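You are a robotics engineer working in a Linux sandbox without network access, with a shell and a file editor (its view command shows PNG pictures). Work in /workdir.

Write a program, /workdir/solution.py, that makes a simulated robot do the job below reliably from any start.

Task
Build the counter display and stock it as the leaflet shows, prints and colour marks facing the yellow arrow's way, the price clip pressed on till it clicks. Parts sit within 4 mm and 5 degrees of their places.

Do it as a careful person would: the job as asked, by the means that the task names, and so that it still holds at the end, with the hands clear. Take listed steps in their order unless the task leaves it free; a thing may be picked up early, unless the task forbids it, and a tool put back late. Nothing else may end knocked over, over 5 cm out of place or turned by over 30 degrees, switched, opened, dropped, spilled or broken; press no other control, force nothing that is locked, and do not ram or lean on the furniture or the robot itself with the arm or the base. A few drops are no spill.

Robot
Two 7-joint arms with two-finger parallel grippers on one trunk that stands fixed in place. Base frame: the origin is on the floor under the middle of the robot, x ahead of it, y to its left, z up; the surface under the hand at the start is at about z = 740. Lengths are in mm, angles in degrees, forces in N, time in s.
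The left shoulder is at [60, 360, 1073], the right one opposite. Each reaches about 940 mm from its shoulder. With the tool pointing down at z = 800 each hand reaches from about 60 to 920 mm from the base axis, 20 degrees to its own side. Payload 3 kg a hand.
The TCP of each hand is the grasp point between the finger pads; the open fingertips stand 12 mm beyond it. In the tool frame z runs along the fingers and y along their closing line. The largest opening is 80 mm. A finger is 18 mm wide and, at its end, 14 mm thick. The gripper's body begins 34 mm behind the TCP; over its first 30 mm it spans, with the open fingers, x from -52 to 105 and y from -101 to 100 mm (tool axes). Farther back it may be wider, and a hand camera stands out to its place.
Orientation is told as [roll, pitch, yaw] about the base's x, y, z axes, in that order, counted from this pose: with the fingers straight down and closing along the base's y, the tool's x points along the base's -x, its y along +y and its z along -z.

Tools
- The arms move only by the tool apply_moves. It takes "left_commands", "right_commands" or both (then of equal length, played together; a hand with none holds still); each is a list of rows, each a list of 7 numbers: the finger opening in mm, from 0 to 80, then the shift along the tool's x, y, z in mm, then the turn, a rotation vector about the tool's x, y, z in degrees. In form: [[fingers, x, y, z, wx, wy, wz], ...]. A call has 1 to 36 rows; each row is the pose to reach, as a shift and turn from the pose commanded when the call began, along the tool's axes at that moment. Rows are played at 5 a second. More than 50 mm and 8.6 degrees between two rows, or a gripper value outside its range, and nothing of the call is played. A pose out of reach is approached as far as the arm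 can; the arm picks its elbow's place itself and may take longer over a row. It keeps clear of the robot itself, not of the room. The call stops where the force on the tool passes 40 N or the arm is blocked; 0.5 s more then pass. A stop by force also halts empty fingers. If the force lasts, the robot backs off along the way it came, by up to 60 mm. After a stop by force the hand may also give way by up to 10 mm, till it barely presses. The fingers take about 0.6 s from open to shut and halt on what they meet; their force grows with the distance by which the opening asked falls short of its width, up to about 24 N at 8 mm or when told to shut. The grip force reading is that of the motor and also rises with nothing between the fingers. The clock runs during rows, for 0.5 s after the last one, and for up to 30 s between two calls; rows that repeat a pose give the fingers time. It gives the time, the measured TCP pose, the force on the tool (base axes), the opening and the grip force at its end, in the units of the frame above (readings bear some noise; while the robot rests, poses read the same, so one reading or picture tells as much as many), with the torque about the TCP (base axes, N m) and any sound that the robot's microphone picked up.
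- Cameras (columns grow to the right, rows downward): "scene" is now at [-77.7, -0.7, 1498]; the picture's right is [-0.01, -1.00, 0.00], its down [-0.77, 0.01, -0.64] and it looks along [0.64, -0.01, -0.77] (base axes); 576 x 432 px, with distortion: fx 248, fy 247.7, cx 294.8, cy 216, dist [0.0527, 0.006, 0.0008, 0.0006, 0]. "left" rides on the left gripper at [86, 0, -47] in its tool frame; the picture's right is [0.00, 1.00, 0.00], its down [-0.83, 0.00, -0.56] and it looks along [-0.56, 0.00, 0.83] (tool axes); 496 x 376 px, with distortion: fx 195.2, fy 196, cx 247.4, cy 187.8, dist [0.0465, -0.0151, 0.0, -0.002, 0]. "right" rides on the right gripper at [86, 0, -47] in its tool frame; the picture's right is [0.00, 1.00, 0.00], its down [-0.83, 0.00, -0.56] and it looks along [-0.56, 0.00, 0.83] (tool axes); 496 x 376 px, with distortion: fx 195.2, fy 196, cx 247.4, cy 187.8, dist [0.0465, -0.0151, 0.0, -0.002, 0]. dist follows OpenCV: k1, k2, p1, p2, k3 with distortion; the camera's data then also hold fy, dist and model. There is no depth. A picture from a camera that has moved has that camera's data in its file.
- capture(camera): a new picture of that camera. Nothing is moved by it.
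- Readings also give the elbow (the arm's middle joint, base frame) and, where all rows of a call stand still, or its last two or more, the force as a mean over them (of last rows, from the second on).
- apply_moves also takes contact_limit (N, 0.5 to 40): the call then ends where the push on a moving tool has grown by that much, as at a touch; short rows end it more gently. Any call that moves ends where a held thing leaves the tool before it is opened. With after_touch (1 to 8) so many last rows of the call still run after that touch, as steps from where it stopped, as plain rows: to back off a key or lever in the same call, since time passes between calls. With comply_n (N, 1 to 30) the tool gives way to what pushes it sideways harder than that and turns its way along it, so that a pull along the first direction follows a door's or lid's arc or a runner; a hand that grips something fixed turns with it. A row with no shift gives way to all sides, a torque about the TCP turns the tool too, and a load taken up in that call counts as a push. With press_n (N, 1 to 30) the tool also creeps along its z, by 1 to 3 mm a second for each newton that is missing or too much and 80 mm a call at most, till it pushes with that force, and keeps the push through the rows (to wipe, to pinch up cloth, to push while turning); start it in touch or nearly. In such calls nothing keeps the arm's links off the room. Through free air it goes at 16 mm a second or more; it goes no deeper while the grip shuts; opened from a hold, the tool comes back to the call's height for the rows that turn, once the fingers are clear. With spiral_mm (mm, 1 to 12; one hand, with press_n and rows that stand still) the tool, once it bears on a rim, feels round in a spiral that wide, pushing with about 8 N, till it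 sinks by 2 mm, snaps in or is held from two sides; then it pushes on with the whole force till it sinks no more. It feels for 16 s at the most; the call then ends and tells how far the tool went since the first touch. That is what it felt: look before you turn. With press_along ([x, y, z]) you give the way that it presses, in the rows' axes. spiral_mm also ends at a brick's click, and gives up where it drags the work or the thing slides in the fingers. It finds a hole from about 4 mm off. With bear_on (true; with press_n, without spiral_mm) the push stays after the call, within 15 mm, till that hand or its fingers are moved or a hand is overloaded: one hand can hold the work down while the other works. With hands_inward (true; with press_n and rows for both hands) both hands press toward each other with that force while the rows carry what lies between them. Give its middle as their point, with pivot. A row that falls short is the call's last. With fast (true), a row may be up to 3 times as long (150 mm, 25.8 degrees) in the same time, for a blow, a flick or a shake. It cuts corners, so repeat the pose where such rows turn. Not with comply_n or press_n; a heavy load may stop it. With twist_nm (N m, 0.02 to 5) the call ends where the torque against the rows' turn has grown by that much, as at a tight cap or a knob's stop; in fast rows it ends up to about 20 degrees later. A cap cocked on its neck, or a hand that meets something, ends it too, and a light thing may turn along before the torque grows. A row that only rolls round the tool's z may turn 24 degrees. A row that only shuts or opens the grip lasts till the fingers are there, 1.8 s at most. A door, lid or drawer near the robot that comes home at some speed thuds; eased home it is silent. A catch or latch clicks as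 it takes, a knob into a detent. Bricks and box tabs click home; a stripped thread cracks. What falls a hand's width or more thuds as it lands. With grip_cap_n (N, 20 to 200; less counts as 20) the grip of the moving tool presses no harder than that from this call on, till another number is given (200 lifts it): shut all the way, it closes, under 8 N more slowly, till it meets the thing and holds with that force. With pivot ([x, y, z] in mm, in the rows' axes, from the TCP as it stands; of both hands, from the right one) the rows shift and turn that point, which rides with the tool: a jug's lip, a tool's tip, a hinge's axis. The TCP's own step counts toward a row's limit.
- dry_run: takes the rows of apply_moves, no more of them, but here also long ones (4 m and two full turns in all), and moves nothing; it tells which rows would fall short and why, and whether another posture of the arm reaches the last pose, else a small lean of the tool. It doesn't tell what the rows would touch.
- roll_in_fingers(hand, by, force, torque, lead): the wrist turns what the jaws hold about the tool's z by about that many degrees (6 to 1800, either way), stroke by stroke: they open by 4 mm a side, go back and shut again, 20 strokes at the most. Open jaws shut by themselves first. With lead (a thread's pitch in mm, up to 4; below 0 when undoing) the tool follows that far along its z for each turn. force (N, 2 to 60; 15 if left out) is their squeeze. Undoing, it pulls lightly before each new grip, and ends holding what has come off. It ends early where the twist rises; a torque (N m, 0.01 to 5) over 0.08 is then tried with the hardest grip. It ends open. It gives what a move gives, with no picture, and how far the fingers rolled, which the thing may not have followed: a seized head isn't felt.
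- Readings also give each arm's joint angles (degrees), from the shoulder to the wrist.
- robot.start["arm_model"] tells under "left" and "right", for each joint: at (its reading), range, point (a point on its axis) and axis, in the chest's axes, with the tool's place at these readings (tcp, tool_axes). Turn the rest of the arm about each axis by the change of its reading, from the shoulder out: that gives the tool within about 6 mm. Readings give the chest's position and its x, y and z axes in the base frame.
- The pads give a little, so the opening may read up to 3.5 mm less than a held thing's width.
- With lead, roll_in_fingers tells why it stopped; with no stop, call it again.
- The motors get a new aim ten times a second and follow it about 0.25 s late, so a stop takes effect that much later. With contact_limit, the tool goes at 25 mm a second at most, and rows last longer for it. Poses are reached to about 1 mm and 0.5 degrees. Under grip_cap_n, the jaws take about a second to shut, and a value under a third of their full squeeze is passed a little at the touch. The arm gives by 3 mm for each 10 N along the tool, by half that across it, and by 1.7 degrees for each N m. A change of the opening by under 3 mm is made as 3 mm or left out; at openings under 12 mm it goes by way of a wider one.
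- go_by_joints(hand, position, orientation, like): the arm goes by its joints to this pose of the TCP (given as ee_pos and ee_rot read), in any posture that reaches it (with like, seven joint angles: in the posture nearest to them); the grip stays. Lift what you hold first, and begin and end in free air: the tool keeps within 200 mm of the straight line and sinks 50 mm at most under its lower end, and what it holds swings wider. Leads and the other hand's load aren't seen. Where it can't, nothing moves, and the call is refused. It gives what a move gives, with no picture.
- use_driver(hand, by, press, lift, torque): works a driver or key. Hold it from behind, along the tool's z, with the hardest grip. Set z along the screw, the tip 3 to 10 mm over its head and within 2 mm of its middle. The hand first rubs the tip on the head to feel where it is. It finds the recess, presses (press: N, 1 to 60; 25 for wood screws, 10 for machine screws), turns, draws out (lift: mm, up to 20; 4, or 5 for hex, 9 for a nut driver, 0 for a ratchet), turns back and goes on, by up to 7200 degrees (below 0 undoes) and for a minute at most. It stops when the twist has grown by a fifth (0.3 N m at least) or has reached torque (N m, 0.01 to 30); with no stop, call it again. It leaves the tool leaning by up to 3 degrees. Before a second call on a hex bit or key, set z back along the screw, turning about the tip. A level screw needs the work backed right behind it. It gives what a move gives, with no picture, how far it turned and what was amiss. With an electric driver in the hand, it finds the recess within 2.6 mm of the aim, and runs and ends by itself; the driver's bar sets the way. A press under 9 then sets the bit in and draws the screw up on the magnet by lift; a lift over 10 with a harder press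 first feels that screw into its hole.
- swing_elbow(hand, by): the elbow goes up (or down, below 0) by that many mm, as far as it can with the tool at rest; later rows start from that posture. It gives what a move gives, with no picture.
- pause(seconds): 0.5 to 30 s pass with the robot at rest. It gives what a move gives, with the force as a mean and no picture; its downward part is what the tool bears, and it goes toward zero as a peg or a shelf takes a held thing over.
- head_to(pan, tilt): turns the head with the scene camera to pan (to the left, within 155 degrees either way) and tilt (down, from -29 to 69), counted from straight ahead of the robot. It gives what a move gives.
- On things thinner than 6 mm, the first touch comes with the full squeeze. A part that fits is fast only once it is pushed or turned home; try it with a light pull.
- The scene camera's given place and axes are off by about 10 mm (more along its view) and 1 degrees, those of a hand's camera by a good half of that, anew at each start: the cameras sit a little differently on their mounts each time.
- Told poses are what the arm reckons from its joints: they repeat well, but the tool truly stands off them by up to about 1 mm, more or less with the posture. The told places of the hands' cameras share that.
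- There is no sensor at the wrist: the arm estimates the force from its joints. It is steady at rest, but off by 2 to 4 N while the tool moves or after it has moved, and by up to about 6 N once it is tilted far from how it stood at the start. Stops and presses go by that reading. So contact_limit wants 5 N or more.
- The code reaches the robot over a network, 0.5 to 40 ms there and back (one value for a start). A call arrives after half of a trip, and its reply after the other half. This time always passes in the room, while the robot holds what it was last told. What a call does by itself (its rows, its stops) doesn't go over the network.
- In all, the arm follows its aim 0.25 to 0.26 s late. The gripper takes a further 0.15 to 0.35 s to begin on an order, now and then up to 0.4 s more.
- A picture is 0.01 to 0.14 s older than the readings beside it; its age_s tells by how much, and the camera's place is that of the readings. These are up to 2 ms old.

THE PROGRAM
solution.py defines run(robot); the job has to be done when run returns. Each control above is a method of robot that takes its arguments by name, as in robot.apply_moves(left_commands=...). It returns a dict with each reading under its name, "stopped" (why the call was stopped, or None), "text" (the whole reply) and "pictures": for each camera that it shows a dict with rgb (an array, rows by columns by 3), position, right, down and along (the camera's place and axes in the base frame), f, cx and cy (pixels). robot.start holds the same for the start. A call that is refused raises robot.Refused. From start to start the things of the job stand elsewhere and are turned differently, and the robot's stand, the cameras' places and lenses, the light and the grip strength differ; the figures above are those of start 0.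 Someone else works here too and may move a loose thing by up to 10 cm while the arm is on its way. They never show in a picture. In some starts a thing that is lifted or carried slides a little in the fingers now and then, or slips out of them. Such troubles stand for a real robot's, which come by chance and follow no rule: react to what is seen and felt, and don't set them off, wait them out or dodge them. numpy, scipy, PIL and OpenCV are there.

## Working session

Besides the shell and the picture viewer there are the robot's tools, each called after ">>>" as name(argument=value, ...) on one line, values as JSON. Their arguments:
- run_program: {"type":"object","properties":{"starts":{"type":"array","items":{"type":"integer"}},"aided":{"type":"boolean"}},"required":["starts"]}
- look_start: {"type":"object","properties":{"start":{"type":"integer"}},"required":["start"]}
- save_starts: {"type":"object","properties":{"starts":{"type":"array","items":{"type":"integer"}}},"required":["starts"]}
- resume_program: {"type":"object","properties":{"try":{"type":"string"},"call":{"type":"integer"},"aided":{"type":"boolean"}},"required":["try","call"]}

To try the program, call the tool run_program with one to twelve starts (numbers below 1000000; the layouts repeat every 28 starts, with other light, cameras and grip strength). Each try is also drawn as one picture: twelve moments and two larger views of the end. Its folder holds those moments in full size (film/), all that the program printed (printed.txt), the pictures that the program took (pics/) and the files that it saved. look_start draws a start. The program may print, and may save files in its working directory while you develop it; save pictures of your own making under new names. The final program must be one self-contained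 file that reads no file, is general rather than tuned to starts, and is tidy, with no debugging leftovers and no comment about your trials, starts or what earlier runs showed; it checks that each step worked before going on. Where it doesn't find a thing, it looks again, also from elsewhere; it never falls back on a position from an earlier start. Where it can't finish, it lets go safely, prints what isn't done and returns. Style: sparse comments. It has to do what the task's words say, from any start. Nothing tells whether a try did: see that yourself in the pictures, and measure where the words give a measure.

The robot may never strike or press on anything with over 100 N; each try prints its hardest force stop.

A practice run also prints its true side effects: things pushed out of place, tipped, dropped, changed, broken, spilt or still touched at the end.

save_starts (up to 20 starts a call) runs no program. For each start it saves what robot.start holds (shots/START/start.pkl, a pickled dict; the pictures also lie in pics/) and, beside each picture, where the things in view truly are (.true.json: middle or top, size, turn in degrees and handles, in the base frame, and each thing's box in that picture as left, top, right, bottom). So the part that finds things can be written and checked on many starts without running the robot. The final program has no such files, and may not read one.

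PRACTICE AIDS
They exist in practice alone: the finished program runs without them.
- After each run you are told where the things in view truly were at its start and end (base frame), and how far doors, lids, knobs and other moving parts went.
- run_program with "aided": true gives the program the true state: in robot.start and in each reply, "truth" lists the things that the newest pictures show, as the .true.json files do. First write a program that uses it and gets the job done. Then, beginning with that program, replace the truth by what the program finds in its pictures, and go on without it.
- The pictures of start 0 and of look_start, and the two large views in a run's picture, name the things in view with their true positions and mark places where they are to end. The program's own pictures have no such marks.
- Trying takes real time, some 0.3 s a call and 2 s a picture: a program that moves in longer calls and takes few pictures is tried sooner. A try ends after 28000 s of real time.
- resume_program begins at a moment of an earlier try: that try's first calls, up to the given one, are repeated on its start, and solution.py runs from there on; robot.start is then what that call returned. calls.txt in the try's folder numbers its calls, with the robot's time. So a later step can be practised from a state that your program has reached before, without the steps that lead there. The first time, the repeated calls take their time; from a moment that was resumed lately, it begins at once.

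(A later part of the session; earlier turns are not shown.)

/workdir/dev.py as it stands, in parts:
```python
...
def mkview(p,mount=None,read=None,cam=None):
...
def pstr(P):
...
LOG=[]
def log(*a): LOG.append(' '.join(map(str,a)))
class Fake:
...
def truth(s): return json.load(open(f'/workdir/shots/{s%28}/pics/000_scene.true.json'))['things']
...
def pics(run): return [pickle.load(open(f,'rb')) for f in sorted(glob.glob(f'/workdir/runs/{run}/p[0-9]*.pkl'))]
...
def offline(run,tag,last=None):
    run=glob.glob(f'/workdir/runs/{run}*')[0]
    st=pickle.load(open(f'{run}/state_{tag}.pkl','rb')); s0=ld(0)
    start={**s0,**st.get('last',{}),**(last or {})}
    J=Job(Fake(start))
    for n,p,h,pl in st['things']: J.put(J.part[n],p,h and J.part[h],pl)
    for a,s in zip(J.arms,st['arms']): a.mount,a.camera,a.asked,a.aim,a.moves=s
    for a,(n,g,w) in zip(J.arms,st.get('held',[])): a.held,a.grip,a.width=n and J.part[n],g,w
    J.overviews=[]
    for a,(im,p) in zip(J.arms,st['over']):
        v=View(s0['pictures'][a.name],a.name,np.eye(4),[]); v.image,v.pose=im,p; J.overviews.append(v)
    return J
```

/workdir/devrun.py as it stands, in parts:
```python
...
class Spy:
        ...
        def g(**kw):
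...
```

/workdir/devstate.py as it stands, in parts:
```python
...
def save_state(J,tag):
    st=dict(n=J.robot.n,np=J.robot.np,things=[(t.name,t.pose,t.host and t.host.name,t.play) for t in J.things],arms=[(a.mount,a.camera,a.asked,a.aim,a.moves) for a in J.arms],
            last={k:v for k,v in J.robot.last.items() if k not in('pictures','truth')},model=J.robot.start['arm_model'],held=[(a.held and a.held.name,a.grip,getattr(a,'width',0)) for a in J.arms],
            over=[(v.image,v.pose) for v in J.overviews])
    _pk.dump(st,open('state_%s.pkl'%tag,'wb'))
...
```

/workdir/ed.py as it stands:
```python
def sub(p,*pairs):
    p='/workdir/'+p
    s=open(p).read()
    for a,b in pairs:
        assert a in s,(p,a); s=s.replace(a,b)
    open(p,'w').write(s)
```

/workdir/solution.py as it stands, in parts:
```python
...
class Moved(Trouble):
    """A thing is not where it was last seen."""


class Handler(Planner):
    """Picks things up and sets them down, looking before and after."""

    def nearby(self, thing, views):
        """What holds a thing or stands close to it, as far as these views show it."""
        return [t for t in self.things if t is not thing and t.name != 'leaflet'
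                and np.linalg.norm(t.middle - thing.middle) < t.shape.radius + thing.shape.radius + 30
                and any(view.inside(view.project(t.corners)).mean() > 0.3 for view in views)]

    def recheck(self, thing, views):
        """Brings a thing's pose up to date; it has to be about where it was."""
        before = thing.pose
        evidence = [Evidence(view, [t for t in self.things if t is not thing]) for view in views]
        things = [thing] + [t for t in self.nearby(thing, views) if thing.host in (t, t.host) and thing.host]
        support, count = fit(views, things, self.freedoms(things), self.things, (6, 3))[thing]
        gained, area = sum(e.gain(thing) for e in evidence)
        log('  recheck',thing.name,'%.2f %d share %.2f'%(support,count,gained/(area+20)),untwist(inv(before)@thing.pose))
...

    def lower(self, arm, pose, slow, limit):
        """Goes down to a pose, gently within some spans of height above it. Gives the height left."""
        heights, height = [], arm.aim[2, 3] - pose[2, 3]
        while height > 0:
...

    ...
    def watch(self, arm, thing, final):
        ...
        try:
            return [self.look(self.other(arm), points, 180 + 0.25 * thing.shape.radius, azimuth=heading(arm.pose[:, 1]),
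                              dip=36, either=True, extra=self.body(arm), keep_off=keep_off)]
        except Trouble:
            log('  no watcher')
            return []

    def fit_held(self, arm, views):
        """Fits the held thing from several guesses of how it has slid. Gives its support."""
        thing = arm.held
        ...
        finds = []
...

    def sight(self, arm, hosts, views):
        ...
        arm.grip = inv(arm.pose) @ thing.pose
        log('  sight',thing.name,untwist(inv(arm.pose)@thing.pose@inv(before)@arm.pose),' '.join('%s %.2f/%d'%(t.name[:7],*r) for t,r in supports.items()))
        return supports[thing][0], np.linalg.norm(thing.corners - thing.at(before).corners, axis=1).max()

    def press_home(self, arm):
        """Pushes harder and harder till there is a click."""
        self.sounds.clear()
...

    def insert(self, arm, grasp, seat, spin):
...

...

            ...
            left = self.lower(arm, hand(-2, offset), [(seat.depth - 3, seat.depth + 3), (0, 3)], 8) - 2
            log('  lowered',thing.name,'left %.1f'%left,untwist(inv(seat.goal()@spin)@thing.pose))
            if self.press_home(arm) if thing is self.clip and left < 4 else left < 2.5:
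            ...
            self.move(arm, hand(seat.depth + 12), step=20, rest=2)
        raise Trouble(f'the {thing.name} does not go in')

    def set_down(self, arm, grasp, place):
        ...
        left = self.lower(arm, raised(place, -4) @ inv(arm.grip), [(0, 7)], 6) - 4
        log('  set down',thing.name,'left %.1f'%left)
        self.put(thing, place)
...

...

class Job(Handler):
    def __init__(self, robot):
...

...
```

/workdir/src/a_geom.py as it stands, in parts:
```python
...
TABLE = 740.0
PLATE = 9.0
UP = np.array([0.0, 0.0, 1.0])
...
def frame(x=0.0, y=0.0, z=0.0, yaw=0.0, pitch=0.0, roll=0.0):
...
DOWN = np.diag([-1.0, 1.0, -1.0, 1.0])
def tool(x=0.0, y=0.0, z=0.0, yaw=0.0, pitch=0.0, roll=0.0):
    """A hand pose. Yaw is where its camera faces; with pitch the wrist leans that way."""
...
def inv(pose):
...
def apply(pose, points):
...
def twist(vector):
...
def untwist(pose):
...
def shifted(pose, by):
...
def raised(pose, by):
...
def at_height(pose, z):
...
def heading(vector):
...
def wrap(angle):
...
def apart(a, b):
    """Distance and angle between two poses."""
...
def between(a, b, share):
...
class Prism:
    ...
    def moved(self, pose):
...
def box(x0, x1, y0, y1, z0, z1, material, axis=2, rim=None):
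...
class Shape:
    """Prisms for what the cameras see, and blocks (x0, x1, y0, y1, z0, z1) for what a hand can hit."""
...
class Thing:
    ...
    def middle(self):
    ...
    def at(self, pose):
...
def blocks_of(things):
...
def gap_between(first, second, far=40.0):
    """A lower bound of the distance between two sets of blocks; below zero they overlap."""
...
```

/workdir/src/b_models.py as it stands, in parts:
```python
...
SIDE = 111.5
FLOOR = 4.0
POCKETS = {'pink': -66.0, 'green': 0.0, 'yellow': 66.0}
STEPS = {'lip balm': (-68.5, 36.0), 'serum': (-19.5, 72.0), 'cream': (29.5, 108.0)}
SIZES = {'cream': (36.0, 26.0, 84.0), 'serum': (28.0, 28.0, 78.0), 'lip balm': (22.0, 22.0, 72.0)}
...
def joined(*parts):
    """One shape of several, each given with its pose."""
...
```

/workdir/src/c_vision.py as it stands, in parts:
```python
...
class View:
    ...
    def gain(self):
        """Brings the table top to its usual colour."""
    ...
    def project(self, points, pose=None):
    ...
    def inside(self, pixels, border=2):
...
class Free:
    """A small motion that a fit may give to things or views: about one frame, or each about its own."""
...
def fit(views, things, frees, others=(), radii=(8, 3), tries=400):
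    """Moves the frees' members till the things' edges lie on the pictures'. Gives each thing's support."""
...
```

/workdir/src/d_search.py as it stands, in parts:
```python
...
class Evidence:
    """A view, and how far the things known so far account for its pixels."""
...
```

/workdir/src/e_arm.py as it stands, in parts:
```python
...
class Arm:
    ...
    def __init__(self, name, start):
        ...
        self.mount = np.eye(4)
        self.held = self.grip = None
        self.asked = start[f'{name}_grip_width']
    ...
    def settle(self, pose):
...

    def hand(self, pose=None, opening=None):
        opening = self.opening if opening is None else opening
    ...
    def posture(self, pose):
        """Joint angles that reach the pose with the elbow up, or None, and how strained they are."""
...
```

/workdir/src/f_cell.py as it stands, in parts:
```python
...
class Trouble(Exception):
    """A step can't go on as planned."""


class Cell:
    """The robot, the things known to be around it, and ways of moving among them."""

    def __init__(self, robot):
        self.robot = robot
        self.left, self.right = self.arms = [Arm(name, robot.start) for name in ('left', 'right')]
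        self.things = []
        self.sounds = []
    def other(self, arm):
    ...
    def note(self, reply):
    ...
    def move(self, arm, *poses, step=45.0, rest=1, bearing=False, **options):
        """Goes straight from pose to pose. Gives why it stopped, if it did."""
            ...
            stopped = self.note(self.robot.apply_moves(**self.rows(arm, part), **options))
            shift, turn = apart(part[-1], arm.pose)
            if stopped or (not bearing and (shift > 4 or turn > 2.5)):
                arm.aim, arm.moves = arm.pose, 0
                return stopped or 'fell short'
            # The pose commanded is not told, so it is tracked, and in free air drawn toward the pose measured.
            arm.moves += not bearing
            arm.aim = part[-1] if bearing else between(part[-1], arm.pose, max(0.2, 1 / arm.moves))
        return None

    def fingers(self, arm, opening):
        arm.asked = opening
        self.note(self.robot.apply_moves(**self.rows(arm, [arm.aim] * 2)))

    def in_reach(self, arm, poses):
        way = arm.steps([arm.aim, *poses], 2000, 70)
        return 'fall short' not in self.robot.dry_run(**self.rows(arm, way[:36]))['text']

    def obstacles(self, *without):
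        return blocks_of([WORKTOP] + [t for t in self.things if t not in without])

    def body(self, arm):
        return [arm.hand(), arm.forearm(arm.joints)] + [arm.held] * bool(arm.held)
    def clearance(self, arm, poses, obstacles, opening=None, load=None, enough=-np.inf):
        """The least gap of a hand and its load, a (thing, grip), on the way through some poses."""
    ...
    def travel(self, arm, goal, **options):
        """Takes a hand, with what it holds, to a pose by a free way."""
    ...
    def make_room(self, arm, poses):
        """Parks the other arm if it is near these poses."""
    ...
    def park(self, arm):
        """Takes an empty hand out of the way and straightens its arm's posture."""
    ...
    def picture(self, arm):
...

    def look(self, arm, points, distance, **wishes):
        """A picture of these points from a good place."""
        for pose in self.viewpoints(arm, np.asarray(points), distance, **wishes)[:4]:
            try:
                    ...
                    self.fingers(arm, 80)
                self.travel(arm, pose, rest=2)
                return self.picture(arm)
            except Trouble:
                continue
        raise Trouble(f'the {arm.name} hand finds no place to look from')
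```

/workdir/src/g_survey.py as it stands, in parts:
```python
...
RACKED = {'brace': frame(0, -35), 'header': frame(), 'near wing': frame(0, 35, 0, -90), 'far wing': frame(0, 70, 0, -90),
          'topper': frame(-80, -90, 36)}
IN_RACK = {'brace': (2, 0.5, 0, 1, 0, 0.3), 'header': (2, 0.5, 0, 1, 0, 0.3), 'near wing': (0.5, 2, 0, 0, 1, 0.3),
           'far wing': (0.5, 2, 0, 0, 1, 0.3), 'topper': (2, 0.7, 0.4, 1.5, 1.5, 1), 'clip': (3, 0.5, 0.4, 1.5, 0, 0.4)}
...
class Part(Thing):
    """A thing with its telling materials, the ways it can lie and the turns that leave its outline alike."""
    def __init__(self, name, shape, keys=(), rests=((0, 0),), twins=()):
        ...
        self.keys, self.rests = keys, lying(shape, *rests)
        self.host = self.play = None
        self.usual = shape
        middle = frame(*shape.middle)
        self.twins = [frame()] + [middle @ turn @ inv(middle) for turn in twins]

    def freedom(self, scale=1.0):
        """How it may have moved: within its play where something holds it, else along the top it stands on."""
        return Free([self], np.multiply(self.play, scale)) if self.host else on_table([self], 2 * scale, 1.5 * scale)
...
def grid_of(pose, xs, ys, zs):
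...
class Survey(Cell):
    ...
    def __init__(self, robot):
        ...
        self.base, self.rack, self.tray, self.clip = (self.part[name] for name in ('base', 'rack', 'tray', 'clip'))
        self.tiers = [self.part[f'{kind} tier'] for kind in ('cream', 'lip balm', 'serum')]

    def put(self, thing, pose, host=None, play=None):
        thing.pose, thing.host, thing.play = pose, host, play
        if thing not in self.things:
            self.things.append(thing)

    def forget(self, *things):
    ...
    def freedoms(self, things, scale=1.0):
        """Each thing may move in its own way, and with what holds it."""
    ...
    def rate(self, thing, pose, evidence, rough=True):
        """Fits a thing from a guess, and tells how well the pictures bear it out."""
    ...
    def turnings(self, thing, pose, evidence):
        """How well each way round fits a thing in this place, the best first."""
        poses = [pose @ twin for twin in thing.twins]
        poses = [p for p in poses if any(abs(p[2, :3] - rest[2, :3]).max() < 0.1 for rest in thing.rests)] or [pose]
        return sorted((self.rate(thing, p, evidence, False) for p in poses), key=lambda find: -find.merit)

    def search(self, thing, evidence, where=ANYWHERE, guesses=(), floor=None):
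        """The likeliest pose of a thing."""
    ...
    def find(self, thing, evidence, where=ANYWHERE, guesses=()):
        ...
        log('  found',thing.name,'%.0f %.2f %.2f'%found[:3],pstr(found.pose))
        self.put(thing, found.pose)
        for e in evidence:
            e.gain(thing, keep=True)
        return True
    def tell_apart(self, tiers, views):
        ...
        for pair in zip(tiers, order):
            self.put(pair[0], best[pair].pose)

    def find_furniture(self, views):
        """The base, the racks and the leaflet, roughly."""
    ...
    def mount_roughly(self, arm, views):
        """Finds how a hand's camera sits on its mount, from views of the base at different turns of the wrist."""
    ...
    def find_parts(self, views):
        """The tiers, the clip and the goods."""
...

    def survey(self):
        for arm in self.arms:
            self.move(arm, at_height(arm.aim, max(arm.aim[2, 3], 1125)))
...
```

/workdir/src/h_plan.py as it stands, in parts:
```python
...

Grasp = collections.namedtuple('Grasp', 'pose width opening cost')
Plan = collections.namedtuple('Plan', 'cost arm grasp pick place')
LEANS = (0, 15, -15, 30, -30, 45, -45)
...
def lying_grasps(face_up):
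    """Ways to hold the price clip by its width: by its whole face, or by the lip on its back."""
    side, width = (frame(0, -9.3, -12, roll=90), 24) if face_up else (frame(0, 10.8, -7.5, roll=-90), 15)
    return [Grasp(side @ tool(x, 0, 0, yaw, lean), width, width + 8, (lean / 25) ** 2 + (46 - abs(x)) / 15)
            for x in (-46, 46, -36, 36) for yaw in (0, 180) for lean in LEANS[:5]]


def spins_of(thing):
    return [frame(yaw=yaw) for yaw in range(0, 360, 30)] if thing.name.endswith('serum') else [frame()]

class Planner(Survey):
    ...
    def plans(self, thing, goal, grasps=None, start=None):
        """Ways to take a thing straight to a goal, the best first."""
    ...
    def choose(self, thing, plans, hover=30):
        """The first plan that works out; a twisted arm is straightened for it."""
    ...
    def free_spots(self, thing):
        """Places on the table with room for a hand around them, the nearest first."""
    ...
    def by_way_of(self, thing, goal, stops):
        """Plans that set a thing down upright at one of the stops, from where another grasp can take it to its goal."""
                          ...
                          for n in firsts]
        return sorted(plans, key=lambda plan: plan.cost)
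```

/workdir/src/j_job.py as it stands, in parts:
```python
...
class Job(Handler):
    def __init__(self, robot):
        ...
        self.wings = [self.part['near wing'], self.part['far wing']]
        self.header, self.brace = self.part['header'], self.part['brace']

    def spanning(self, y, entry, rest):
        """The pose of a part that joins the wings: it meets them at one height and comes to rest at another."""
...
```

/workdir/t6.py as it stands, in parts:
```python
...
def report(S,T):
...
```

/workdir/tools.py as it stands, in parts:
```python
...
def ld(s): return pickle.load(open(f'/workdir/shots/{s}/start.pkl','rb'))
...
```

```bash
cd /workdir; cat > src/i_hands.py <<'E'


# ---------------------------------------------------------------- picking up and putting in

Seat = collections.namedtuple('Seat', 'goal depth hosts play hook', defaults=(0,))
HOVER = 20.0
SQUASH = 0.96
RETRIES = ((0, 0), (0, 0), (0, -1.1), (0, 1.1), (1.1, 0), (-1.1, 0), (0, 0), (1.3, -1.3), (-1.3, 1.3))


class Handler(Planner):
    """Picks things up and sets them down, looking before and after."""

    def nearby(self, thing, views):
        """What shares a holder with a thing and stands close to it, as far as these views show it."""
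        return [t for t in self.things if t is not thing and thing.host and thing.host in (t, t.host)
                and np.linalg.norm(t.middle - thing.middle) < t.shape.radius + thing.shape.radius + 30
                and any(view.inside(view.project(t.corners)).mean() > 0.3 for view in views)]

    def recheck(self, thing, views):
        """Brings a thing's pose up to date; it has to be about where it was."""
        before = thing.pose
        evidence = [Evidence(view, [t for t in self.things if t is not thing]) for view in views]
        things = [thing, *self.nearby(thing, views)]
        support, _ = fit(views, things, self.freedoms(things), self.things, (6, 3))[thing]
        log('  recheck',thing.name,'%.2f'%support,untwist(inv(before)@thing.pose))
        if not thing.host:
            stay, found = self.rate(thing, thing.pose, evidence, False), self.search(thing, evidence, (thing.middle, 130))
            if found.merit > 1.3 * stay.merit + 50 and np.linalg.norm(thing.at(found.pose).middle - thing.middle) > 4:
                thing.pose, support = found.pose, 0
        if support < 0.25 or apart(before, thing.pose)[0] > 9:
            raise Moved(thing, 'is not where it was')

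    def lower(self, arm, pose, slow, limit):
        """Goes down to a pose, gently within some spans of height above it. Gives the height left."""
        heights, height = [], arm.aim[2, 3] - pose[2, 3]
        while height > 0:
            gentle = any(low < height < high + 3 for low, high in slow)
            height = max(0, height - (1.2 if gentle else 4.5))
            heights.append(height)
        self.move(arm, *(raised(pose, h) for h in heights), rest=0, bearing=True, contact_limit=limit)
        return arm.pose[2, 3] - pose[2, 3]

    def grip(self, thing, arm, grasp, pick):
        spin = inv(thing.pose) @ pick
        self.make_room(arm, [pick @ grasp.pose, raised(pick @ grasp.pose, 50)])
        self.fingers(arm, grasp.opening)
        self.travel(arm, raised(pick @ grasp.pose, 50), rest=2)
        self.recheck(thing, [self.picture(arm)])
        thing.pose = thing.pose @ spin
        pose = thing.pose @ grasp.pose
        self.move(arm, raised(pose, 27), rest=0)
        if grasp.touch:
            left = self.lower(arm, raised(pose, -3.5), [(0, 14)], 5) - 3.5
            self.move(arm, at_height(pose, max(arm.pose[2, 3] + 1, pose[2, 3] - 1)), bearing=True)
        else:
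            left = self.lower(arm, pose, [(10, 24)], 8)
        if left > 2.5:
            self.move(arm, raised(pose, 50))
            raise Moved(thing, 'could not be reached by the fingers')
        if not self.close_on(thing, arm, grasp):
            self.move(arm, raised(arm.aim, 50))
            raise Moved(thing, 'was not between the fingers')
        self.home = thing.pose

    def close_on(self, thing, arm, grasp):
        """Shuts the fingers, and opens them again if they don't meet the width expected."""
        self.fingers(arm, 0)
        if abs(arm.opening - grasp.width + 0.5) > min(4.5, 1 + grasp.width / 4):
            self.fingers(arm, grasp.opening)
            return False
        # The jaws centre and square what they hold, and squash what is hollow.
        slip = untwist(inv(arm.pose) @ thing.pose @ grasp.pose) * [1, 0, 1, 0, 1, 0]
        arm.held, arm.grip, arm.width = thing, twist(slip) @ inv(grasp.pose), arm.opening
        if thing.hollow and abs(grasp.pose[:3, 1] @ (thing.shape.high - thing.shape.low)) < grasp.width + 1:
            thing.shape = joined((thing.usual, np.diag([*(1 - (1 - SQUASH) * abs(grasp.pose[:3, 1])), 1])))
        thing.host = None
        arm.settle(arm.pose)
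        return True

    def lift(self, arm):
        self.move(arm, raised(arm.aim, 14), step=4, rest=0, contact_limit=20)

    def let_go(self, arm, opening):
        arm.release()
        self.fingers(arm, opening)
        self.move(arm, raised(arm.aim, 22), step=12, rest=0, contact_limit=12)
        self.move(arm, raised(arm.aim, 28), rest=2)

    def watch(self, arm, final):
        """Brings the other hand's camera to where it sees the foot of the held thing from the side, if it can."""
        thing = arm.held
        low, high = thing.shape.low, thing.shape.high
        points = grid_of(thing.pose, *np.c_[low, (low + high) / 2, high][:2], [low[2] - 10, low[2] + 15])
        keep_off = [arm.hand(final, 80), arm.hand(raised(final, 70), 80), thing.at(final @ arm.grip)]
        try:
            return [self.look(self.other(arm), points, 180 + 0.25 * thing.shape.radius, azimuth=heading(arm.pose[:, 1]),
                              dip=36, either=True, extra=self.body(arm), keep_off=keep_off)]
        except Moved:
            raise
        except Trouble:
            log('  no watcher')
            return []

    def fit_held(self, arm, views):
        """Fits the held thing from several guesses of how it has slid."""
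        thing = arm.held
        others = [t for t in self.things if t is not thing]
        near = [(0, 0, 0), (3, 0, 0), (-3, 0, 0), (0, 3, 0), (0, -3, 0), (0, 0, 4), (0, 0, -4)]
        finds = []
        for slides in (near, itertools.product((0, 6, -6), (0, 5, 10), (0, 8, -8, 18, -18))):
            for x, z, turn in slides:
                trial = thing.at(arm.pose @ twist([x, 0, z, 0, turn, 0]) @ arm.grip)
                free = Free([trial], [2, 0.4, 2, 0.6, 2.5, 0.6], arm.pose)
                support, count = fit(views, [trial], [free], others, (10, 4, 2.5), 100)[trial]
                finds.append((support, count, np.hypot(*apart(thing.pose, trial.pose)), trial.pose))
            usual = np.median([find[1] for find in finds]) + 1
            support, _, _, pose = max(finds, key=lambda f: f[0] * min(1, 0.5 + 0.5 * f[1] / usual) - 0.005 * f[2])
            if support > 0.45:
                break
        if support > 0.25:
            thing.pose = pose

    def sight(self, arm, hosts, views):
        """Finds how a thing lies in the fingers and how its hosts stand. Gives how far it has slid."""
        thing, before = arm.held, arm.held.pose
        wobbles = [Free([view], [1, 1, 1, 0.15, 0.15, 0.15]) for view in views if view.camera != arm.name]
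        if hosts:
            fit(views, hosts, [*self.freedoms(hosts), *wobbles], self.things, (9, 4))
        self.fit_held(arm, views)
        held = Free([thing], [1.5, 0.4, 1.5, 0.6, 1.5, 0.6], arm.pose)
        supports = fit(views, [thing, *hosts], [held, *self.freedoms(hosts), *wobbles], self.things, (3, 2.5), 0)
        arm.grip = inv(arm.pose) @ thing.pose
        log('  sight',thing.name,untwist(inv(arm.pose)@thing.pose@inv(before)@arm.pose),' '.join('%s %.2f/%d'%(t.name[:7],*r) for t,r in supports.items()))
        if hosts and max(supports[host][0] for host in hosts) < 0.2:
            raise Moved(self.base, 'is not where it was')
        return np.linalg.norm(thing.corners - thing.at(before).corners, axis=1).max()

    def press_home(self, arm):
        """Pushes harder and harder till there is a click."""
        for _ in range(9):
            if self.clicked() or arm.force[2] > 28:
                break
            self.move(arm, raised(arm.aim, -2), bearing=True)
        return self.clicked()

    def clicked(self):
        return any('snap' in sound or 'click' in sound for sound in self.sounds)

    def descend(self, arm, seat, hand, x, y):
        """Lowers a held thing into its seat. One with a hook first lays its long leg against what it hangs on."""
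        if seat.hook:
            self.move(arm, hand(seat.depth + 9, x, y - 2.5), rest=0)
            if self.lower(arm, hand(seat.hook, x, y - 2.5), [(0, 9)], 8) > 2.5:
                return False
            y += 0.5
            self.move(arm, hand(seat.hook, x, y), step=1, bearing=True)
        else:
            self.move(arm, hand(seat.depth + 9, x, y), rest=0)
        self.sounds.clear()
        left = self.lower(arm, hand(-2, x, y), [(seat.depth - 3, seat.depth + 3), (0, 3)], 8) - 2
        log('  lowered',arm.held.name,'left %.1f'%left)
        return left < 5 and self.press_home(arm) if arm.held is self.clip else left < 2.8

    def sits(self, thing, seat, slack=1.0):
        """Whether a thing is in its seat, as far as it is known."""
        off = abs(untwist(inv(seat.goal()) @ thing.pose @ np.eye(4)))
        if thing.round:
            off[3:] = np.degrees(np.arccos(min(1, thing.pose[2, 2]))), 0, 0
        log('  sits',thing.name,off)
        return np.linalg.norm(off[:3]) < 3.8 * slack and off[3:].max() < (7 if thing in self.wings else 4.5) * slack

    def insert(self, arm, grasp, seat, spin):
        thing = arm.held
        hosts = [t for t in seat.hosts if t in self.things]

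        def hand(lift, x=0, y=0):
            return raised(seat.goal() @ frame(x, y) @ spin, lift) @ inv(arm.grip)

        self.make_room(arm, [hand(0), hand(seat.depth + HOVER)])
        self.travel(arm, hand(seat.depth + HOVER), rest=2)
        watched = self.watch(arm, hand(0))
        for x, y in RETRIES:
            for _ in range(3):
                views = watched if watched and self.sounds is None else [self.picture(self.other(arm))] * bool(watched)
                if self.sight(arm, hosts, views + [self.picture(arm)]) < 3:
                    break
                self.move(arm, hand(seat.depth + HOVER), step=20, rest=2)
            if self.descend(arm, seat, hand, x, y):
                self.move(arm, raised(arm.pose, 0.3), rest=1, bearing=True)
                self.fit_held(arm, [self.picture(arm)])
                if thing is self.clip or self.sits(thing, seat, 1.4):
                    self.put(thing, at_height(thing.pose, seat.goal()[2, 3]), self.base, seat.play)
                    self.let_go(arm, grasp.opening)
                    return
            self.move(arm, raised(arm.aim, 4), step=2, rest=0, bearing=True)
            self.move(arm, at_height(arm.aim, hand(seat.depth + HOVER)[2, 3]), step=12, rest=2)
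        raise Trouble(f'the {thing.name} does not go in')

    def set_down(self, arm, opening, place):
        thing = arm.held
        self.make_room(arm, [place @ inv(arm.grip)])
        self.travel(arm, raised(place, 25) @ inv(arm.grip), rest=2)
        self.sight(arm, [], [self.picture(arm)])
        self.move(arm, raised(place, 12) @ inv(arm.grip), rest=0)
        left = self.lower(arm, raised(place, -4) @ inv(arm.grip), [(0, 7)], 6) - 4
        log('  set down',thing.name,'left %.1f'%left)
        self.put(thing, place)
        self.let_go(arm, opening)

    def hand_over(self, giver, opening, taker, grasp, meeting):
        """One hand holds a thing in the air, and the other takes it by another grasp."""
        thing = giver.held
        self.travel(giver, meeting @ inv(giver.grip), rest=2)
        self.fingers(taker, grasp.opening)
        for _ in range(3):
            self.travel(taker, thing.pose @ grasp.pose @ frame(0, 0, -40), rest=2)
            view = self.picture(taker)
            self.sight(giver, [], [view, self.picture(giver)])
            view.pose, seen = view.told @ taker.mount, thing.at(thing.pose)
            r=fit([view], [seen], [Free([seen], [1.2, 1.2, 1.2, 0.3, 0.3, 0.3])], radii=(5, 2.5))
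            log('  taker sees',untwist(inv(thing.pose)@seen.pose),r[seen])
            pose = seen.pose @ grasp.pose
            self.move(taker, pose @ frame(0, 0, -25), rest=0)
            if not self.move(taker, pose, step=4, contact_limit=6):
                thing.pose = seen.pose
                if self.close_on(thing, taker, grasp):
                    giver.release()
                    self.fingers(giver, opening)
                    self.move(giver, giver.aim @ frame(0, 0, -50), step=12, rest=0)
                    return
            self.move(taker, pose @ frame(0, 0, -40), step=12)
        raise Trouble(f'the {thing.name} does not pass from hand to hand')
E
python - <<'E'
from ed import sub
sub('src/i_hands.py',("""                views = watched if watched and self.sounds is None else [self.picture(self.other(arm))] * bool(watched)
                if self.sight(arm, hosts, views + [self.picture(arm)]) < 3:
""","""                if self.sight(arm, hosts, [self.picture(a) for a in watchers]) < 3:
"""),("        watched = self.watch(arm, hand(0))\n","        watchers = self.watch(arm, hand(0)) + [arm]\n"),
("""            return [self.look(self.other(arm), points, 180 + 0.25 * thing.shape.radius, azimuth=heading(arm.pose[:, 1]),
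                              dip=36, either=True, extra=self.body(arm), keep_off=keep_off)]
        except Moved:
            raise
        except Trouble:
""","""            self.aim_at(self.other(arm), points, 180 + 0.25 * thing.shape.radius, azimuth=heading(arm.pose[:, 1]),
                        dip=36, either=True, extra=self.body(arm), keep_off=keep_off)
            return [self.other(arm)]
        except Trouble:
"""),(" @ thing.pose @ np.eye(4)))"," @ thing.pose))"))
sub('src/f_cell.py',('''    """A step can't go on as planned."""
''','''    """A step can't go on as planned."""


class Moved(Exception):
    """A thing is not where it was thought to be."""

    def __init__(self, thing, how):
        super().__init__(f'the {thing.name} {how}')
        self.thing = thing
'''),
("""            shift, turn = apart(part[-1], arm.pose)
            if stopped or (not bearing and (shift > 4 or turn > 2.5)):
                arm.aim, arm.moves = arm.pose, 0
                return stopped or 'fell short'
            # The pose commanded is not told, so it is tracked, and in free air drawn toward the pose measured.
            arm.moves += not bearing
            arm.aim = part[-1] if bearing else between(part[-1], arm.pose, max(0.2, 1 / arm.moves))
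        return None
""","""            shift, turn = apart(part[-1], arm.pose)
            if not stopped and not bearing and (shift > 4 or turn > 2.5):
                stopped = 'fell short'
            # The pose commanded is not told, so it is tracked, and in free air drawn toward the pose measured.
            if stopped:
                arm.aim, arm.moves = arm.pose, 0
            else:
                arm.moves += not bearing
                arm.aim = part[-1] if bearing else between(part[-1], arm.pose, max(0.2, 1 / arm.moves))
            if stopped and arm.held:
                self.note(self.robot.pause(seconds=0.5))
            self.check_grip()
            if stopped:
                return stopped
        return None

    def check_grip(self):
        for arm in self.arms:
            if arm.held and arm.opening < max(0.45 * arm.width, arm.width - 7):
                raise Moved(arm.release(), 'has left the fingers')
"""),
('''    def look(self, arm, points, distance, **wishes):
        """A picture of these points from a good place."""
''','''    def aim_at(self, arm, points, distance, **wishes):
        """Takes a hand to a good place for a picture of these points."""
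'''),("""                self.travel(arm, pose, rest=2)
                return self.picture(arm)
""","""                return self.travel(arm, pose, rest=2)
"""),("""no place to look from')
""","""no place to look from')

    def look(self, arm, points, distance, **wishes):
        self.aim_at(arm, points, distance, **wishes)
        return self.picture(arm)
"""))
sub('src/e_arm.py',("""    def hand(self, pose=None""","""    def release(self):
        thing, self.held = self.held, None
        thing.shape = thing.usual
        return thing

    def hand(self, pose=None"""),("self.held = self.grip = None","self.held = self.grip = self.width = None"))
sub('src/g_survey.py',("""        self.usual = shape
""","""        self.usual, self.round = shape, name.endswith('serum')
        self.hollow = name.endswith(('tier', 'cream', 'lip balm'))
"""),("""        self.tiers = [self.part""","""        self.header, self.brace = self.part['header'], self.part['brace']
        self.wings = [self.part['near wing'], self.part['far wing']]
        self.tiers = [self.part"""))
sub('src/h_plan.py',("'pose width opening cost')","'pose width opening cost touch', defaults=(False,))"),
("""    side, width = (frame(0, -9.3, -12, roll=90), 24) if face_up else (frame(0, 10.8, -7.5, roll=-90), 15)
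    return [Grasp(side @ tool(x, 0, 0, yaw, lean), width, width + 8, (lean / 25) ** 2 + (46 - abs(x)) / 15)
            for x in (-46, 46, -36, 36) for yaw in (0, 180) for lean in LEANS[:5]]
""","""    side, width = (frame(0, 2.3, -11.5, roll=90), 23) if face_up else (frame(0, -1.2, -7.25, roll=-90), 14.5)
    return [Grasp(side @ tool(x, 0, tip_depth(lean), yaw, lean), width, width + 8, (lean / 25) ** 2 + (46 - abs(x)) / 15,
                  not face_up) for x in (-46, 46, -36, 36) for yaw in (0, 180) for lean in LEANS[:5]]


def tip_depth(lean):
    return 12 * np.cos(np.radians(lean)) + 9 * abs(np.sin(np.radians(lean)))
"""),("if thing.name.endswith('serum') else [frame()]","if thing.round else [frame()]"),
("""        return sorted(plans, key=lambda plan: plan.cost)
""","""        return sorted(plans, key=lambda plan: plan.cost)

    def meeting(self, giver, first, taker, second):
        \"\"\"The best pose in the air, with its cost, for two hands to hold a thing at once by these grasps.\"\"\"
        way = [second.pose @ frame(0, 0, -back) for back in (0, 20, 40)]
        givers = blocks_of([giver.hand(first.pose, first.opening), giver.hand(first.pose @ frame(0, 0, -25), first.opening)])
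        gap = gap_between(givers, blocks_of([taker.hand(pose, second.opening) for pose in way]))
        if gap < 5:
            return np.inf, None
        down, across = first.pose[:3, 2] + second.pose[:3, 2], (second.pose[:3, 2] - first.pose[:3, 2]) * giver.side
        level = np.eye(4)
        level[:3, :3] = Rotation.align_vectors([-UP, [0, 1, 0]], [down, across])[0].as_matrix()
        options = [(np.inf, None)]
        for x, yaw, pitch in itertools.product((480, 580), (0, 20, -20), (0, -20)):
            pose = frame(x, 0, 1010, yaw, pitch) @ level
            strain = giver.posture(pose @ first.pose)[1] + taker.posture(pose @ second.pose)[1]
            options.append((strain + 15 / gap + abs(yaw) / 100, pose))
        return min(options, key=lambda option: option[0])

    def relays(self, thing, goal, start=None):
        \"\"\"Pairs of plans that take a lying thing up with one hand and to its goal with the other.\"\"\"
        start = thing.pose if start is None else start
        firsts, seconds = self.pairs(thing, lying_grasps(start[2, 1] < 0)), self.pairs(thing)
        picks, places = self.options(thing, start, firsts), self.options(thing, goal, seconds)
        pairs = sorted((picks[m][0] + firsts[m][1].cost + places[n][0] + seconds[n][1].cost, m, n)
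                       for m in picks for n in places if firsts[m][0] is not seconds[n][0])
        found = []
        for cost, m, n in pairs:
            if len(found) > 7 and cost + 1 > found[3][0].cost:
                break
            extra, pose = self.meeting(*firsts[m], *seconds[n])
            if extra < 6:
                found.append((Plan(cost + extra, *firsts[m], start, pose), Plan(cost + extra, *seconds[n], pose, goal)))
                found.sort(key=lambda relay: relay[0].cost)
        return found
"""))
E
cat t6.py t7.py
```

```text
from dev import *
import sys
def tname(n): return {'base':'display base','header':'header card','brace':'back brace','topper':'round topper'}.get(n) or ('stepped wing' if 'wing' in n else n if 'tier' in n else n.split(' ',1)[-1]+(' bottle' if 'serum' in n else ' carton'))
def report(S,T):
    out=[]
    for t in S.things:
        o=off(t.pose,t.shape.middle,T,tname(t.name))
        if o is not None and not(t.name in('pink cream','green cream','yellow cream') and abs(o[:2]).max()>30):
            if ('serum' in t.name and 'tier' not in t.name) or t.pose[2,2]<.5: o[3]=0
            if abs(o).max()>1.6: out.append('%s %s'%(t.name,o.round(1)))
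    print('  OFF:',out,'MISSING',[n for n,t in S.part.items() if t not in S.things])
if __name__=='__main__':
  for s in map(int,sys.argv[1:]):
    st=ld(s); T=truth(s); t=time.time(); LOG.clear(); P=pics(f'008_start{s}')
    vs=[mkview(p) for p in P]
    S=Survey(Fake(st)); S.find_furniture(vs[:2]); t1=time.time()-t
    S.mount_roughly(S.left,vs[2:5]); S.mount_roughly(S.right,vs[7:10])
    for v in vs: v.pose=v.told@(S.left if v.camera=='left' else S.right).mount
    S.find_parts(vs)
    print(s,'%.1f %.1f'%(t1,time.time()-t)); print('\n'.join(LOG)); report(S,T)
# offline feasibility over all layouts, from truth
from dev import *
import sys
def world(s):
    S=Planner(Fake(ld(s))); T=truth(s); by=lambda n:[t for t in T if t['name']==n]
    tp=lambda t,z:frame(*t['centre'][:2],z,t['yaw'])
    S.put(S.base,tp(by('display base')[0],740)); S.put(S.rack,tp(by('header card')[0],749))
    for n,p in RACKED.items(): S.put(S.part[n],S.rack.pose@p,S.rack)
    S.put(S.tray,tp(by('lip balm tier')[0],749)@frame(0,-66)); S.put(S.part['leaflet'],S.tray.pose@frame(70,215 if s!=6 else 280,-9))
    for t in S.tiers: S.put(t,tp(by(t.name)[0],749))
    for n,h in zip(['green cream','yellow cream','green serum','pink cream','green lip balm','yellow serum','pink lip balm','pink serum','yellow lip balm'],HOLES): S.put(S.part[n],S.tray.pose@frame(*h))
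    S.put(S.clip,S.rack.pose@ON_FIN,S.rack)
    return S
def desc(P):
    if not P: return '--'
    p=P[0]; return '%s%.0f'%(p.arm.name[0],p.cost)
if __name__=='__main__':
  for s in map(int,sys.argv[1:]) if sys.argv[1:] else range(28):
    S=world(s); B=S.base.pose; out=[]; t0=time.time()
    def do(n,g):
        P=S.plans(S.part[n],g); out.append(desc(P)); S.put(S.part[n],g)
    h=S.part['header']; H=h.pose; res=[]
    for d in (-60,-80,-100):
        a=desc(S.plans(h,H@frame(d))); h.pose=H@frame(d); res.append(a+'/'+desc(S.plans(S.clip,B@frame(0,-108.6,39)))); h.pose=H
    S.put(S.clip,B@frame(0,-108.6,39))
    W=B@frame(0,11.9,3)
    do('near wing',W@frame(-SIDE)); do('far wing',W@frame(SIDE))
    h.pose=H@frame(100); out.append('h'+desc(S.plans(h,H))); do('brace',W@frame(0,82.5,40)); out.append('|')
    for k,(y,z) in STEPS.items():
        if k=='cream': t=S.part['cream tier']; out.append('w'+desc(S.plans(t,S.tray.pose@frame(0,66,0,0 if s!=10 else 180)))); t.pose=S.tray.pose@frame(0,66)
        do(k+' tier',W@frame(0,y,z))
    for k in ('cream','serum','lip balm'):
        out.append('|')
        for c,x in POCKETS.items(): do(c+' '+k,S.part[k+' tier'].pose@frame(x,0,6))
    out.append('|'); do('header',W@frame(0,63.5,146)); do('topper',h.pose@frame(75,0,99))
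    print(s,' '.join(res),'|',' '.join(out),'%.0fs'%(time.time()-t0),flush=True)
```

```bash
cd /workdir; cat > src/j_job.py <<'E'


# ---------------------------------------------------------------- the job

class Job(Handler):
    def spanning(self, y, entry, rest):
        """The pose of a part that joins the wings: it meets them at one height and comes to rest at another."""
        left, right = sorted((apply(wing.pose, [0, y, entry]) for wing in self.wings),
                             key=lambda point: point @ self.base.pose[:3, 0])
        return frame(*(left + right)[:2] / 2, TABLE + FLOOR + rest, heading(right - left))

    def steps(self):
        """The parts in the leaflet's order, each with its seat."""
        base, wings, card = self.base, self.wings, (1, 0.7, 1, 1.5, 0.4, 0.3)
        yield self.clip, Seat(lambda: base.pose @ frame(0, -108.6, 39), 21, [base], (2, 0.4, 1, 1, 1, 0.3), 15.5)
        for wing, side in zip(wings, (-1, 1)):
            yield wing, Seat(lambda s=side: base.pose @ frame(s * SIDE, 11.9, FLOOR), 32, [base],
                             (0.6, 0.8, 0.7, 0.3, 1.5, 0.3))
        yield self.brace, Seat(lambda: self.spanning(82.5, 89, 40), 49, [base, *wings], card)
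        for kind, (y, z) in STEPS.items():
            yield self.part[f'{kind} tier'], Seat(lambda y=y, z=z: self.spanning(y, z + 26, z), 26, [base, *wings],
                                                  (1.5, 1, 0.7, 0.7, 0.3, 0.4))
        for kind, (colour, x) in itertools.product(('cream', 'serum', 'lip balm'), POCKETS.items()):
            tier = self.part[f'{kind} tier']
            yield self.part[f'{colour} {kind}'], Seat(lambda t=tier, x=x: t.pose @ frame(x, 0, 6), 20, [base, *self.tiers],
                                                      (0.8, 0.8, 1.5, 2, 2, 2))
        yield self.header, Seat(lambda: self.spanning(63.5, 200, 147), 53, [base, *wings], card)
        yield self.part['topper'], Seat(lambda: self.header.pose @ frame(75, 0, 99), 26, [base, self.header],
                                        (1.5, 0.7, 1.5, 2, 2, 1.5), 21.5)

    def ways(self, thing, goal):
        """Ways to take a thing to its goal, each with one plan for every hand that holds it."""
        if thing is self.clip and thing.pose[2, 2] < 0.7:
            return self.relays(thing, goal)
        return [(plan,) for plan in self.plans(thing, goal) if plan.cost < 15]

    def slide_header(self, thing, goal):
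        """The header stands in the hand's way in the rack; it can slide along its slot."""
        header, start = self.header, self.header.pose
        if header not in self.things or header.host is not self.rack:
            return False
        home = self.rack.pose @ RACKED['header']
        options = []
        for x in (-100, 100, -80, 80):
            header.pose = home @ frame(x)
            after = self.ways(thing, goal)
            header.pose = start
            for plan in self.plans(header, home @ frame(x)) if after else []:
                way = [pose @ plan.grasp.pose for pose in (plan.pick, plan.place)]
                if self.clearance(plan.arm, way, self.obstacles(header), plan.grasp.opening) > 2:
                    options.append(plan._replace(cost=plan.cost + after[0][0].cost))
        plan = self.choose(header, sorted(options, key=lambda plan: plan.cost), 10)
        if not plan:
            return False
        arm = plan.arm
        self.make_room(arm, [plan.place @ plan.grasp.pose])
        self.grip(header, arm, plan.grasp, plan.pick)
        far = apply(inv(self.rack.pose), plan.place[:3, 3])[0] - apply(inv(self.rack.pose), header.pose[:3, 3])[0]
        end = shifted(arm.aim, far * self.rack.pose[:3, 0])
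        self.move(arm, raised(arm.aim, 2), raised(end, 2), end, step=12, rest=0, contact_limit=15)
        self.put(header, at_height(header.pose, TABLE + PLATE), self.rack, IN_RACK['header'])
        self.let_go(arm, plan.grasp.opening)
        return True

    def move_aside(self, thing, goal):
        """Sets a thing down where it can be gripped as its goal needs."""
        if thing in self.tiers:
            stops = [self.tray.pose @ frame(0, y, 0, yaw) for y in (66, 90, 120) for yaw in (0, 180)]
        elif thing.name.endswith(tuple(SIZES)):
            stops = (spot @ frame(yaw=yaw) for spot in self.free_spots(thing) for yaw in range(0, 360, 45))
        else:
            return False
        plan = self.choose(thing, self.by_way_of(thing, goal, stops))
        if not plan:
            return False
        self.grip(thing, plan.arm, plan.grasp, plan.pick)
        self.lift(plan.arm)
        self.set_down(plan.arm, plan.grasp.opening, plan.place)
        return True

    def fetch(self, thing, seat):
        """Gets a thing into the hand that can put it in. Gives that hand's grasp and the thing's spin, or None."""
        if thing not in self.things:
            self.look_for(thing)
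        elif not thing.host and not self.plain(thing):
            self.examine(thing)
        goal = seat.goal()
        ways = self.ways(thing, goal)
        first = self.choose(thing, [way[0] for way in ways], seat.depth + HOVER)
        if not first:
            if not (self.move_aside(thing, goal) or self.slide_header(thing, goal)):
                raise Trouble(f'there is no way to take the {thing.name}')
            return None
        last = next(way[-1] for way in ways if way[0] is first)
        self.grip(thing, first.arm, first.grasp, first.pick)
        self.lift(first.arm)
        if last is not first:
            self.hand_over(first.arm, first.grasp.opening, last.arm, last.grasp, first.place)
        return last.arm, last.grasp, inv(goal) @ last.place

    def in_place(self, thing, seat, views):
        """Whether these views show a thing in its seat."""
        things = [thing, *(host for host in seat.hosts if host in self.things)]
        support, count = fit(views, things, self.freedoms(things), self.things, (6, 3))[thing]
        log('  placed',thing.name,'%.2f/%d'%(support,count))
        return (support > 0.2 or count < 15) and self.sits(thing, seat, 1.2)

    def install(self, thing, seat):
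        hold = None
        for _ in range(MOST_GOES):
            try:
                hold = hold or self.fetch(thing, seat)
                if hold:
                    arm, grasp, spin = hold
                    self.insert(arm, grasp, seat, spin)
                    hold = None
                    if self.in_place(thing, seat, [self.picture(arm)]) or thing is self.clip:
                        return
            except Moved as moved:
                log('  MOVED',moved)
                print(f'{moved}; looking for it again')
                hold = hold if hold and hold[0].held else None
                self.look_for(moved.thing)
        raise Trouble(f'the {thing.name} does not get to its place')

    def stand_down(self):
        """Puts down whatever is held and takes both hands away."""
        for arm in self.arms:
            if arm.held:
                try:
                    self.set_down(arm, min(80, arm.width + 14), self.home)
                except (Trouble, Moved) as trouble:
                    print(trouble)
            if arm.held:
                self.lower(arm, at_height(arm.aim, TABLE + 10), [], 6)
                self.let_go(arm, min(80, arm.width + 14))
        for arm in self.arms:
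            self.park(arm)
E
python - <<'E'
from ed import sub
sub('src/j_job.py',("class Job(Handler):","MOST_GOES = 9\n\n\nclass Job(Handler):"))
sub('src/g_survey.py',("""    def survey(self):
""",'''    def turn_right(self, thing, evidence):
        """Turns a thing the way round that fits best, and notes whether that is beyond doubt."""
        gains = sorted(((sum(e.gain(thing.at(pose))[0] for e in evidence), pose) for pose in thing.alike(thing.pose)),
                       key=lambda option: -option[0])
        log('  turns',thing.name,[int(g[0]) for g in gains[:4]])
        thing.pose = gains[0][1]
        thing.sure = len(gains) < 2 or gains[0][0] - gains[1][0] > 30 + 0.01 * gains[0][0]

    def examine(self, thing):
        """Looks closely at a loose thing, from more sides till it is plain which way round it lies."""
        arm = self.free_arm(thing.middle)
        ahead = heading(thing.middle - arm.shoulder)
        along = heading(thing.pose[:, np.argmax((thing.shape.high - thing.shape.low) * (abs(thing.pose[2, :3]) < 0.7))])
        along += 180 * (abs(wrap(along - ahead)) > 90)
        views = []
        for turn in (0, 180, 90, -90):
            views.append(self.look(arm, thing.corners, 110 + thing.shape.radius, azimuth=along + turn, dip=45))
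            self.forget(thing)
            evidence = [Evidence(view, self.things) for view in views]
            if not self.find(thing, evidence, (thing.middle, 130), [thing.pose]):
                raise Moved(thing, 'is not where it was')
            if thing.sure:
                break
        thing.sure = True

    def free_arm(self, place):
        arm = self.left if place[1] > 0 else self.right
        return self.other(arm) if arm.held else arm

    def look_for(self, thing):
        """Searches around where a thing was last seen, then all over the table."""
        places = [] if thing.pose is None else [thing.middle[:2]]
        rest = [np.array(place, float) for place in itertools.product((400, 660), (0, -250, 250, -500, 500))]
        places += sorted(rest, key=lambda place: np.linalg.norm(place - (places or rest)[0]))
        contents = {t: inv(thing.pose) @ t.pose for t in self.things if t.host is thing}
        whole = thing
        if contents:
            whole = Part(thing.name, joined((thing.shape, frame()), *((t.shape, pose) for t, pose in contents.items())),
                         ['yellow', 'teal'])
        self.forget(thing, *contents)
        for place in places:
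            arm, views = self.free_arm(place), []
            area = frame(*place, TABLE)
            unknown = Thing('unknown', Shape([box(-150, 150, -150, 150, 0, 205 if contents else 95, 'white')]), area)
            for turn in (-45, 45):
                try:
                    views.append(self.look(arm, grid_of(area, (-120, 0, 120), (-120, 0, 120), [20]), 260, dip=68,
                                           azimuth=heading(place - arm.shoulder[:2]) + turn, keep_off=[unknown]))
                except Trouble:
                    continue
            if views and self.find(whole, [Evidence(view, self.things) for view in views], (place, 230)):
                self.forget(whole)
                self.put(thing, whole.pose)
                for t, pose in contents.items():
                    self.put(t, thing.pose @ pose, thing, t.play)
                try:
                    return None if contents else self.examine(thing)
                except Moved:
                    continue
        raise Trouble(f'the {thing.name} is not to be seen')

    def survey(self):
'''),
("""        poses = [pose @ twin for twin in thing.twins]
        poses = [p for p in poses if any(abs(p[2, :3] - rest[2, :3]).max() < 0.1 for rest in thing.rests)] or [pose]
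        return sorted((self.rate(thing, p, evidence, False) for p in poses), key=lambda find: -find.merit)
""","""        return sorted((self.rate(thing, p, evidence, False) for p in thing.alike(pose)), key=lambda find: -find.merit)
"""),
("""    def freedom(self, scale=1.0):
""",'''    def alike(self, pose):
        """The poses with the same outline as this one in which it can rest."""
        poses = [pose @ twin for twin in self.twins]
        return [p for p in poses if any(abs(p[2, :3] - rest[2, :3]).max() < 0.1 for rest in self.rests)] or [pose]

    def freedom(self, scale=1.0):
'''),
("        self.host = self.play = None\n","        self.host = self.play = None\n        self.sure = True\n"),
("""        self.put(thing, found.pose)
        for e""","""        self.put(thing, found.pose)
        self.turn_right(thing, evidence)
        for e"""),
("""            self.put(pair[0], best[pair].pose)
""","""            self.put(pair[0], best[pair].pose)
            pair[0].sure = True
"""),
("""            if thing not in self.things:
                holes""","""            if thing not in self.things:
                holes"""))
sub('src/j_job.py',("elif not thing.host and not self.plain(thing):","elif not thing.host and not thing.sure:"))
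sub('src/i_hands.py',("""    \"\"\"Picks things up and sets them down, looking before and after.\"\"\"
""","""    \"\"\"Picks things up and sets them down, looking before and after.\"\"\"

    home = None
"""))
sub('devstate.py',("t.host and t.host.name,t.play) for","t.host and t.host.name,t.play,t.sure) for"),("for n,p,h,pl in st['things']: J.put(J.part[n],p,h and J.part[h],pl)","for n,p,h,pl,*su in st['things']: J.put(J.part[n],p,h and J.part[h],pl); J.part[n].sure=(su or [True])[0]"))
sub('dev.py',("for n,p,h,pl in st['things']","for n,p,h,pl,*su in st['things']"))
E
cat > t13.py <<'E'
from t6 import *
for s in (3,10,17):
    st=ld(s); LOG.clear(); P=pics(f'008_start{s}')
    vs=[mkview(p) for p in P]
    S=Job(Fake(st)); S.find_furniture(vs[:2]); S.overviews=vs[:2]
    S.mount_roughly(S.left,vs[2:5]); S.mount_roughly(S.right,vs[7:10])
    for v in vs: v.pose=v.told@(S.left if v.camera=='left' else S.right).mount
    S.find_parts(vs)
    print(s,'\n'.join(l for l in LOG if 'turns' in l)); report(S,truth(s)); print([t.name for t in S.things if not t.sure])
    print('clip in rack',pstr(inv(S.rack.pose)@S.clip.pose))
    t=time.time(); R=S.relays(S.clip,S.base.pose@frame(0,-108.6,39)); print(len(R),'%.0fs'%(time.time()-t))
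    for a,b in R[:3]: print(' %.1f'%a.cost,a.arm.name,a.grasp.pose[:3,3],pstr(a.pick@a.grasp.pose@DOWN),'meet',pstr(a.place@a.grasp.pose@DOWN),pstr(a.place@b.grasp.pose@DOWN),'take',pstr(b.grasp.pose@DOWN))
E
python t13.py
```

```text
3   turns cream tier [8985, 7464]
  turns lip balm tier [9243, 7622]
  turns serum tier [8625, 6789]
  turns clip [1864, 1797]
  turns pink cream [2526, 1940]
  turns green cream [2725, 1829]
  turns yellow cream [2116, 1256]
  turns pink serum [863]
  turns green serum [972]
  turns yellow serum [263]
  turns pink lip balm [1004, 891, 676, 500]
  turns green lip balm [1062, 955, 698, 586]
  turns yellow lip balm [1882, 930, 706, 700]
  OFF: ['base [-1.6 -0.8  0.  -0.6]', 'cream tier [-1.8 -0.4  0.   0. ]', 'lip balm tier [-1.8 -0.6  0.   0. ]', 'serum tier [-1.7 -0.6  0.  -0. ]', 'pink serum [-1.8 -0.2 -0.1  0. ]', 'green serum [-1.8 -0.3 -0.1  0. ]', 'yellow serum [-1.7  0.  -0.1  0. ]', 'pink lip balm [-1.9 -0.2  0.  -0.3]', 'green lip balm [-1.7 -0.2  0.  -0.5]', 'yellow lip balm [-2.  -1.3  0.   0. ]'] MISSING []
[]
clip in rack (11.5 -114.7 5.3 | yaw 170.12 p 0.00 r 90.00)
0 0s
10   turns cream tier [8806, 7058]
  turns lip balm tier [9123, 7640]
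  turns serum tier [8775, 7016]
  turns clip [1937, 1792]
  turns pink cream [2827, 1902]
  turns green cream [2654, 1761]
  turns yellow cream [2088, 1194]
  turns pink serum [770]
  turns green serum [922]
  turns yellow serum [169]
  turns pink lip balm [878, 759, 548, 454]
  turns green lip balm [973, 857, 598, 530]
  turns yellow lip balm [967, 765, 764, 588]
  OFF: [] MISSING []
[]
clip in rack (-102.6 -161.3 -3.7 | yaw -5.03 p 0.00 r 90.00)
0 0s
17   turns cream tier [8227, 6790]
  turns lip balm tier [8155, 6649]
  turns serum tier [7836, 6259]
  turns clip [1790, 1771]
  turns pink cream [4106, 2801]
  turns green cream [2669, 1749]
  turns yellow cream [1957, 1093]
  turns pink serum [1027]
  turns green serum [952]
  turns yellow serum [299]
  turns pink lip balm [1221, 1067, 820, 736]
  turns green lip balm [1302, 1136, 774, 741]
  turns yellow lip balm [1319, 701, 691, 413]
  OFF: [] MISSING []
['clip']
clip in rack (29.6 -78.0 5.3 | yaw -174.37 p 0.00 r -90.00)
0 0s
```

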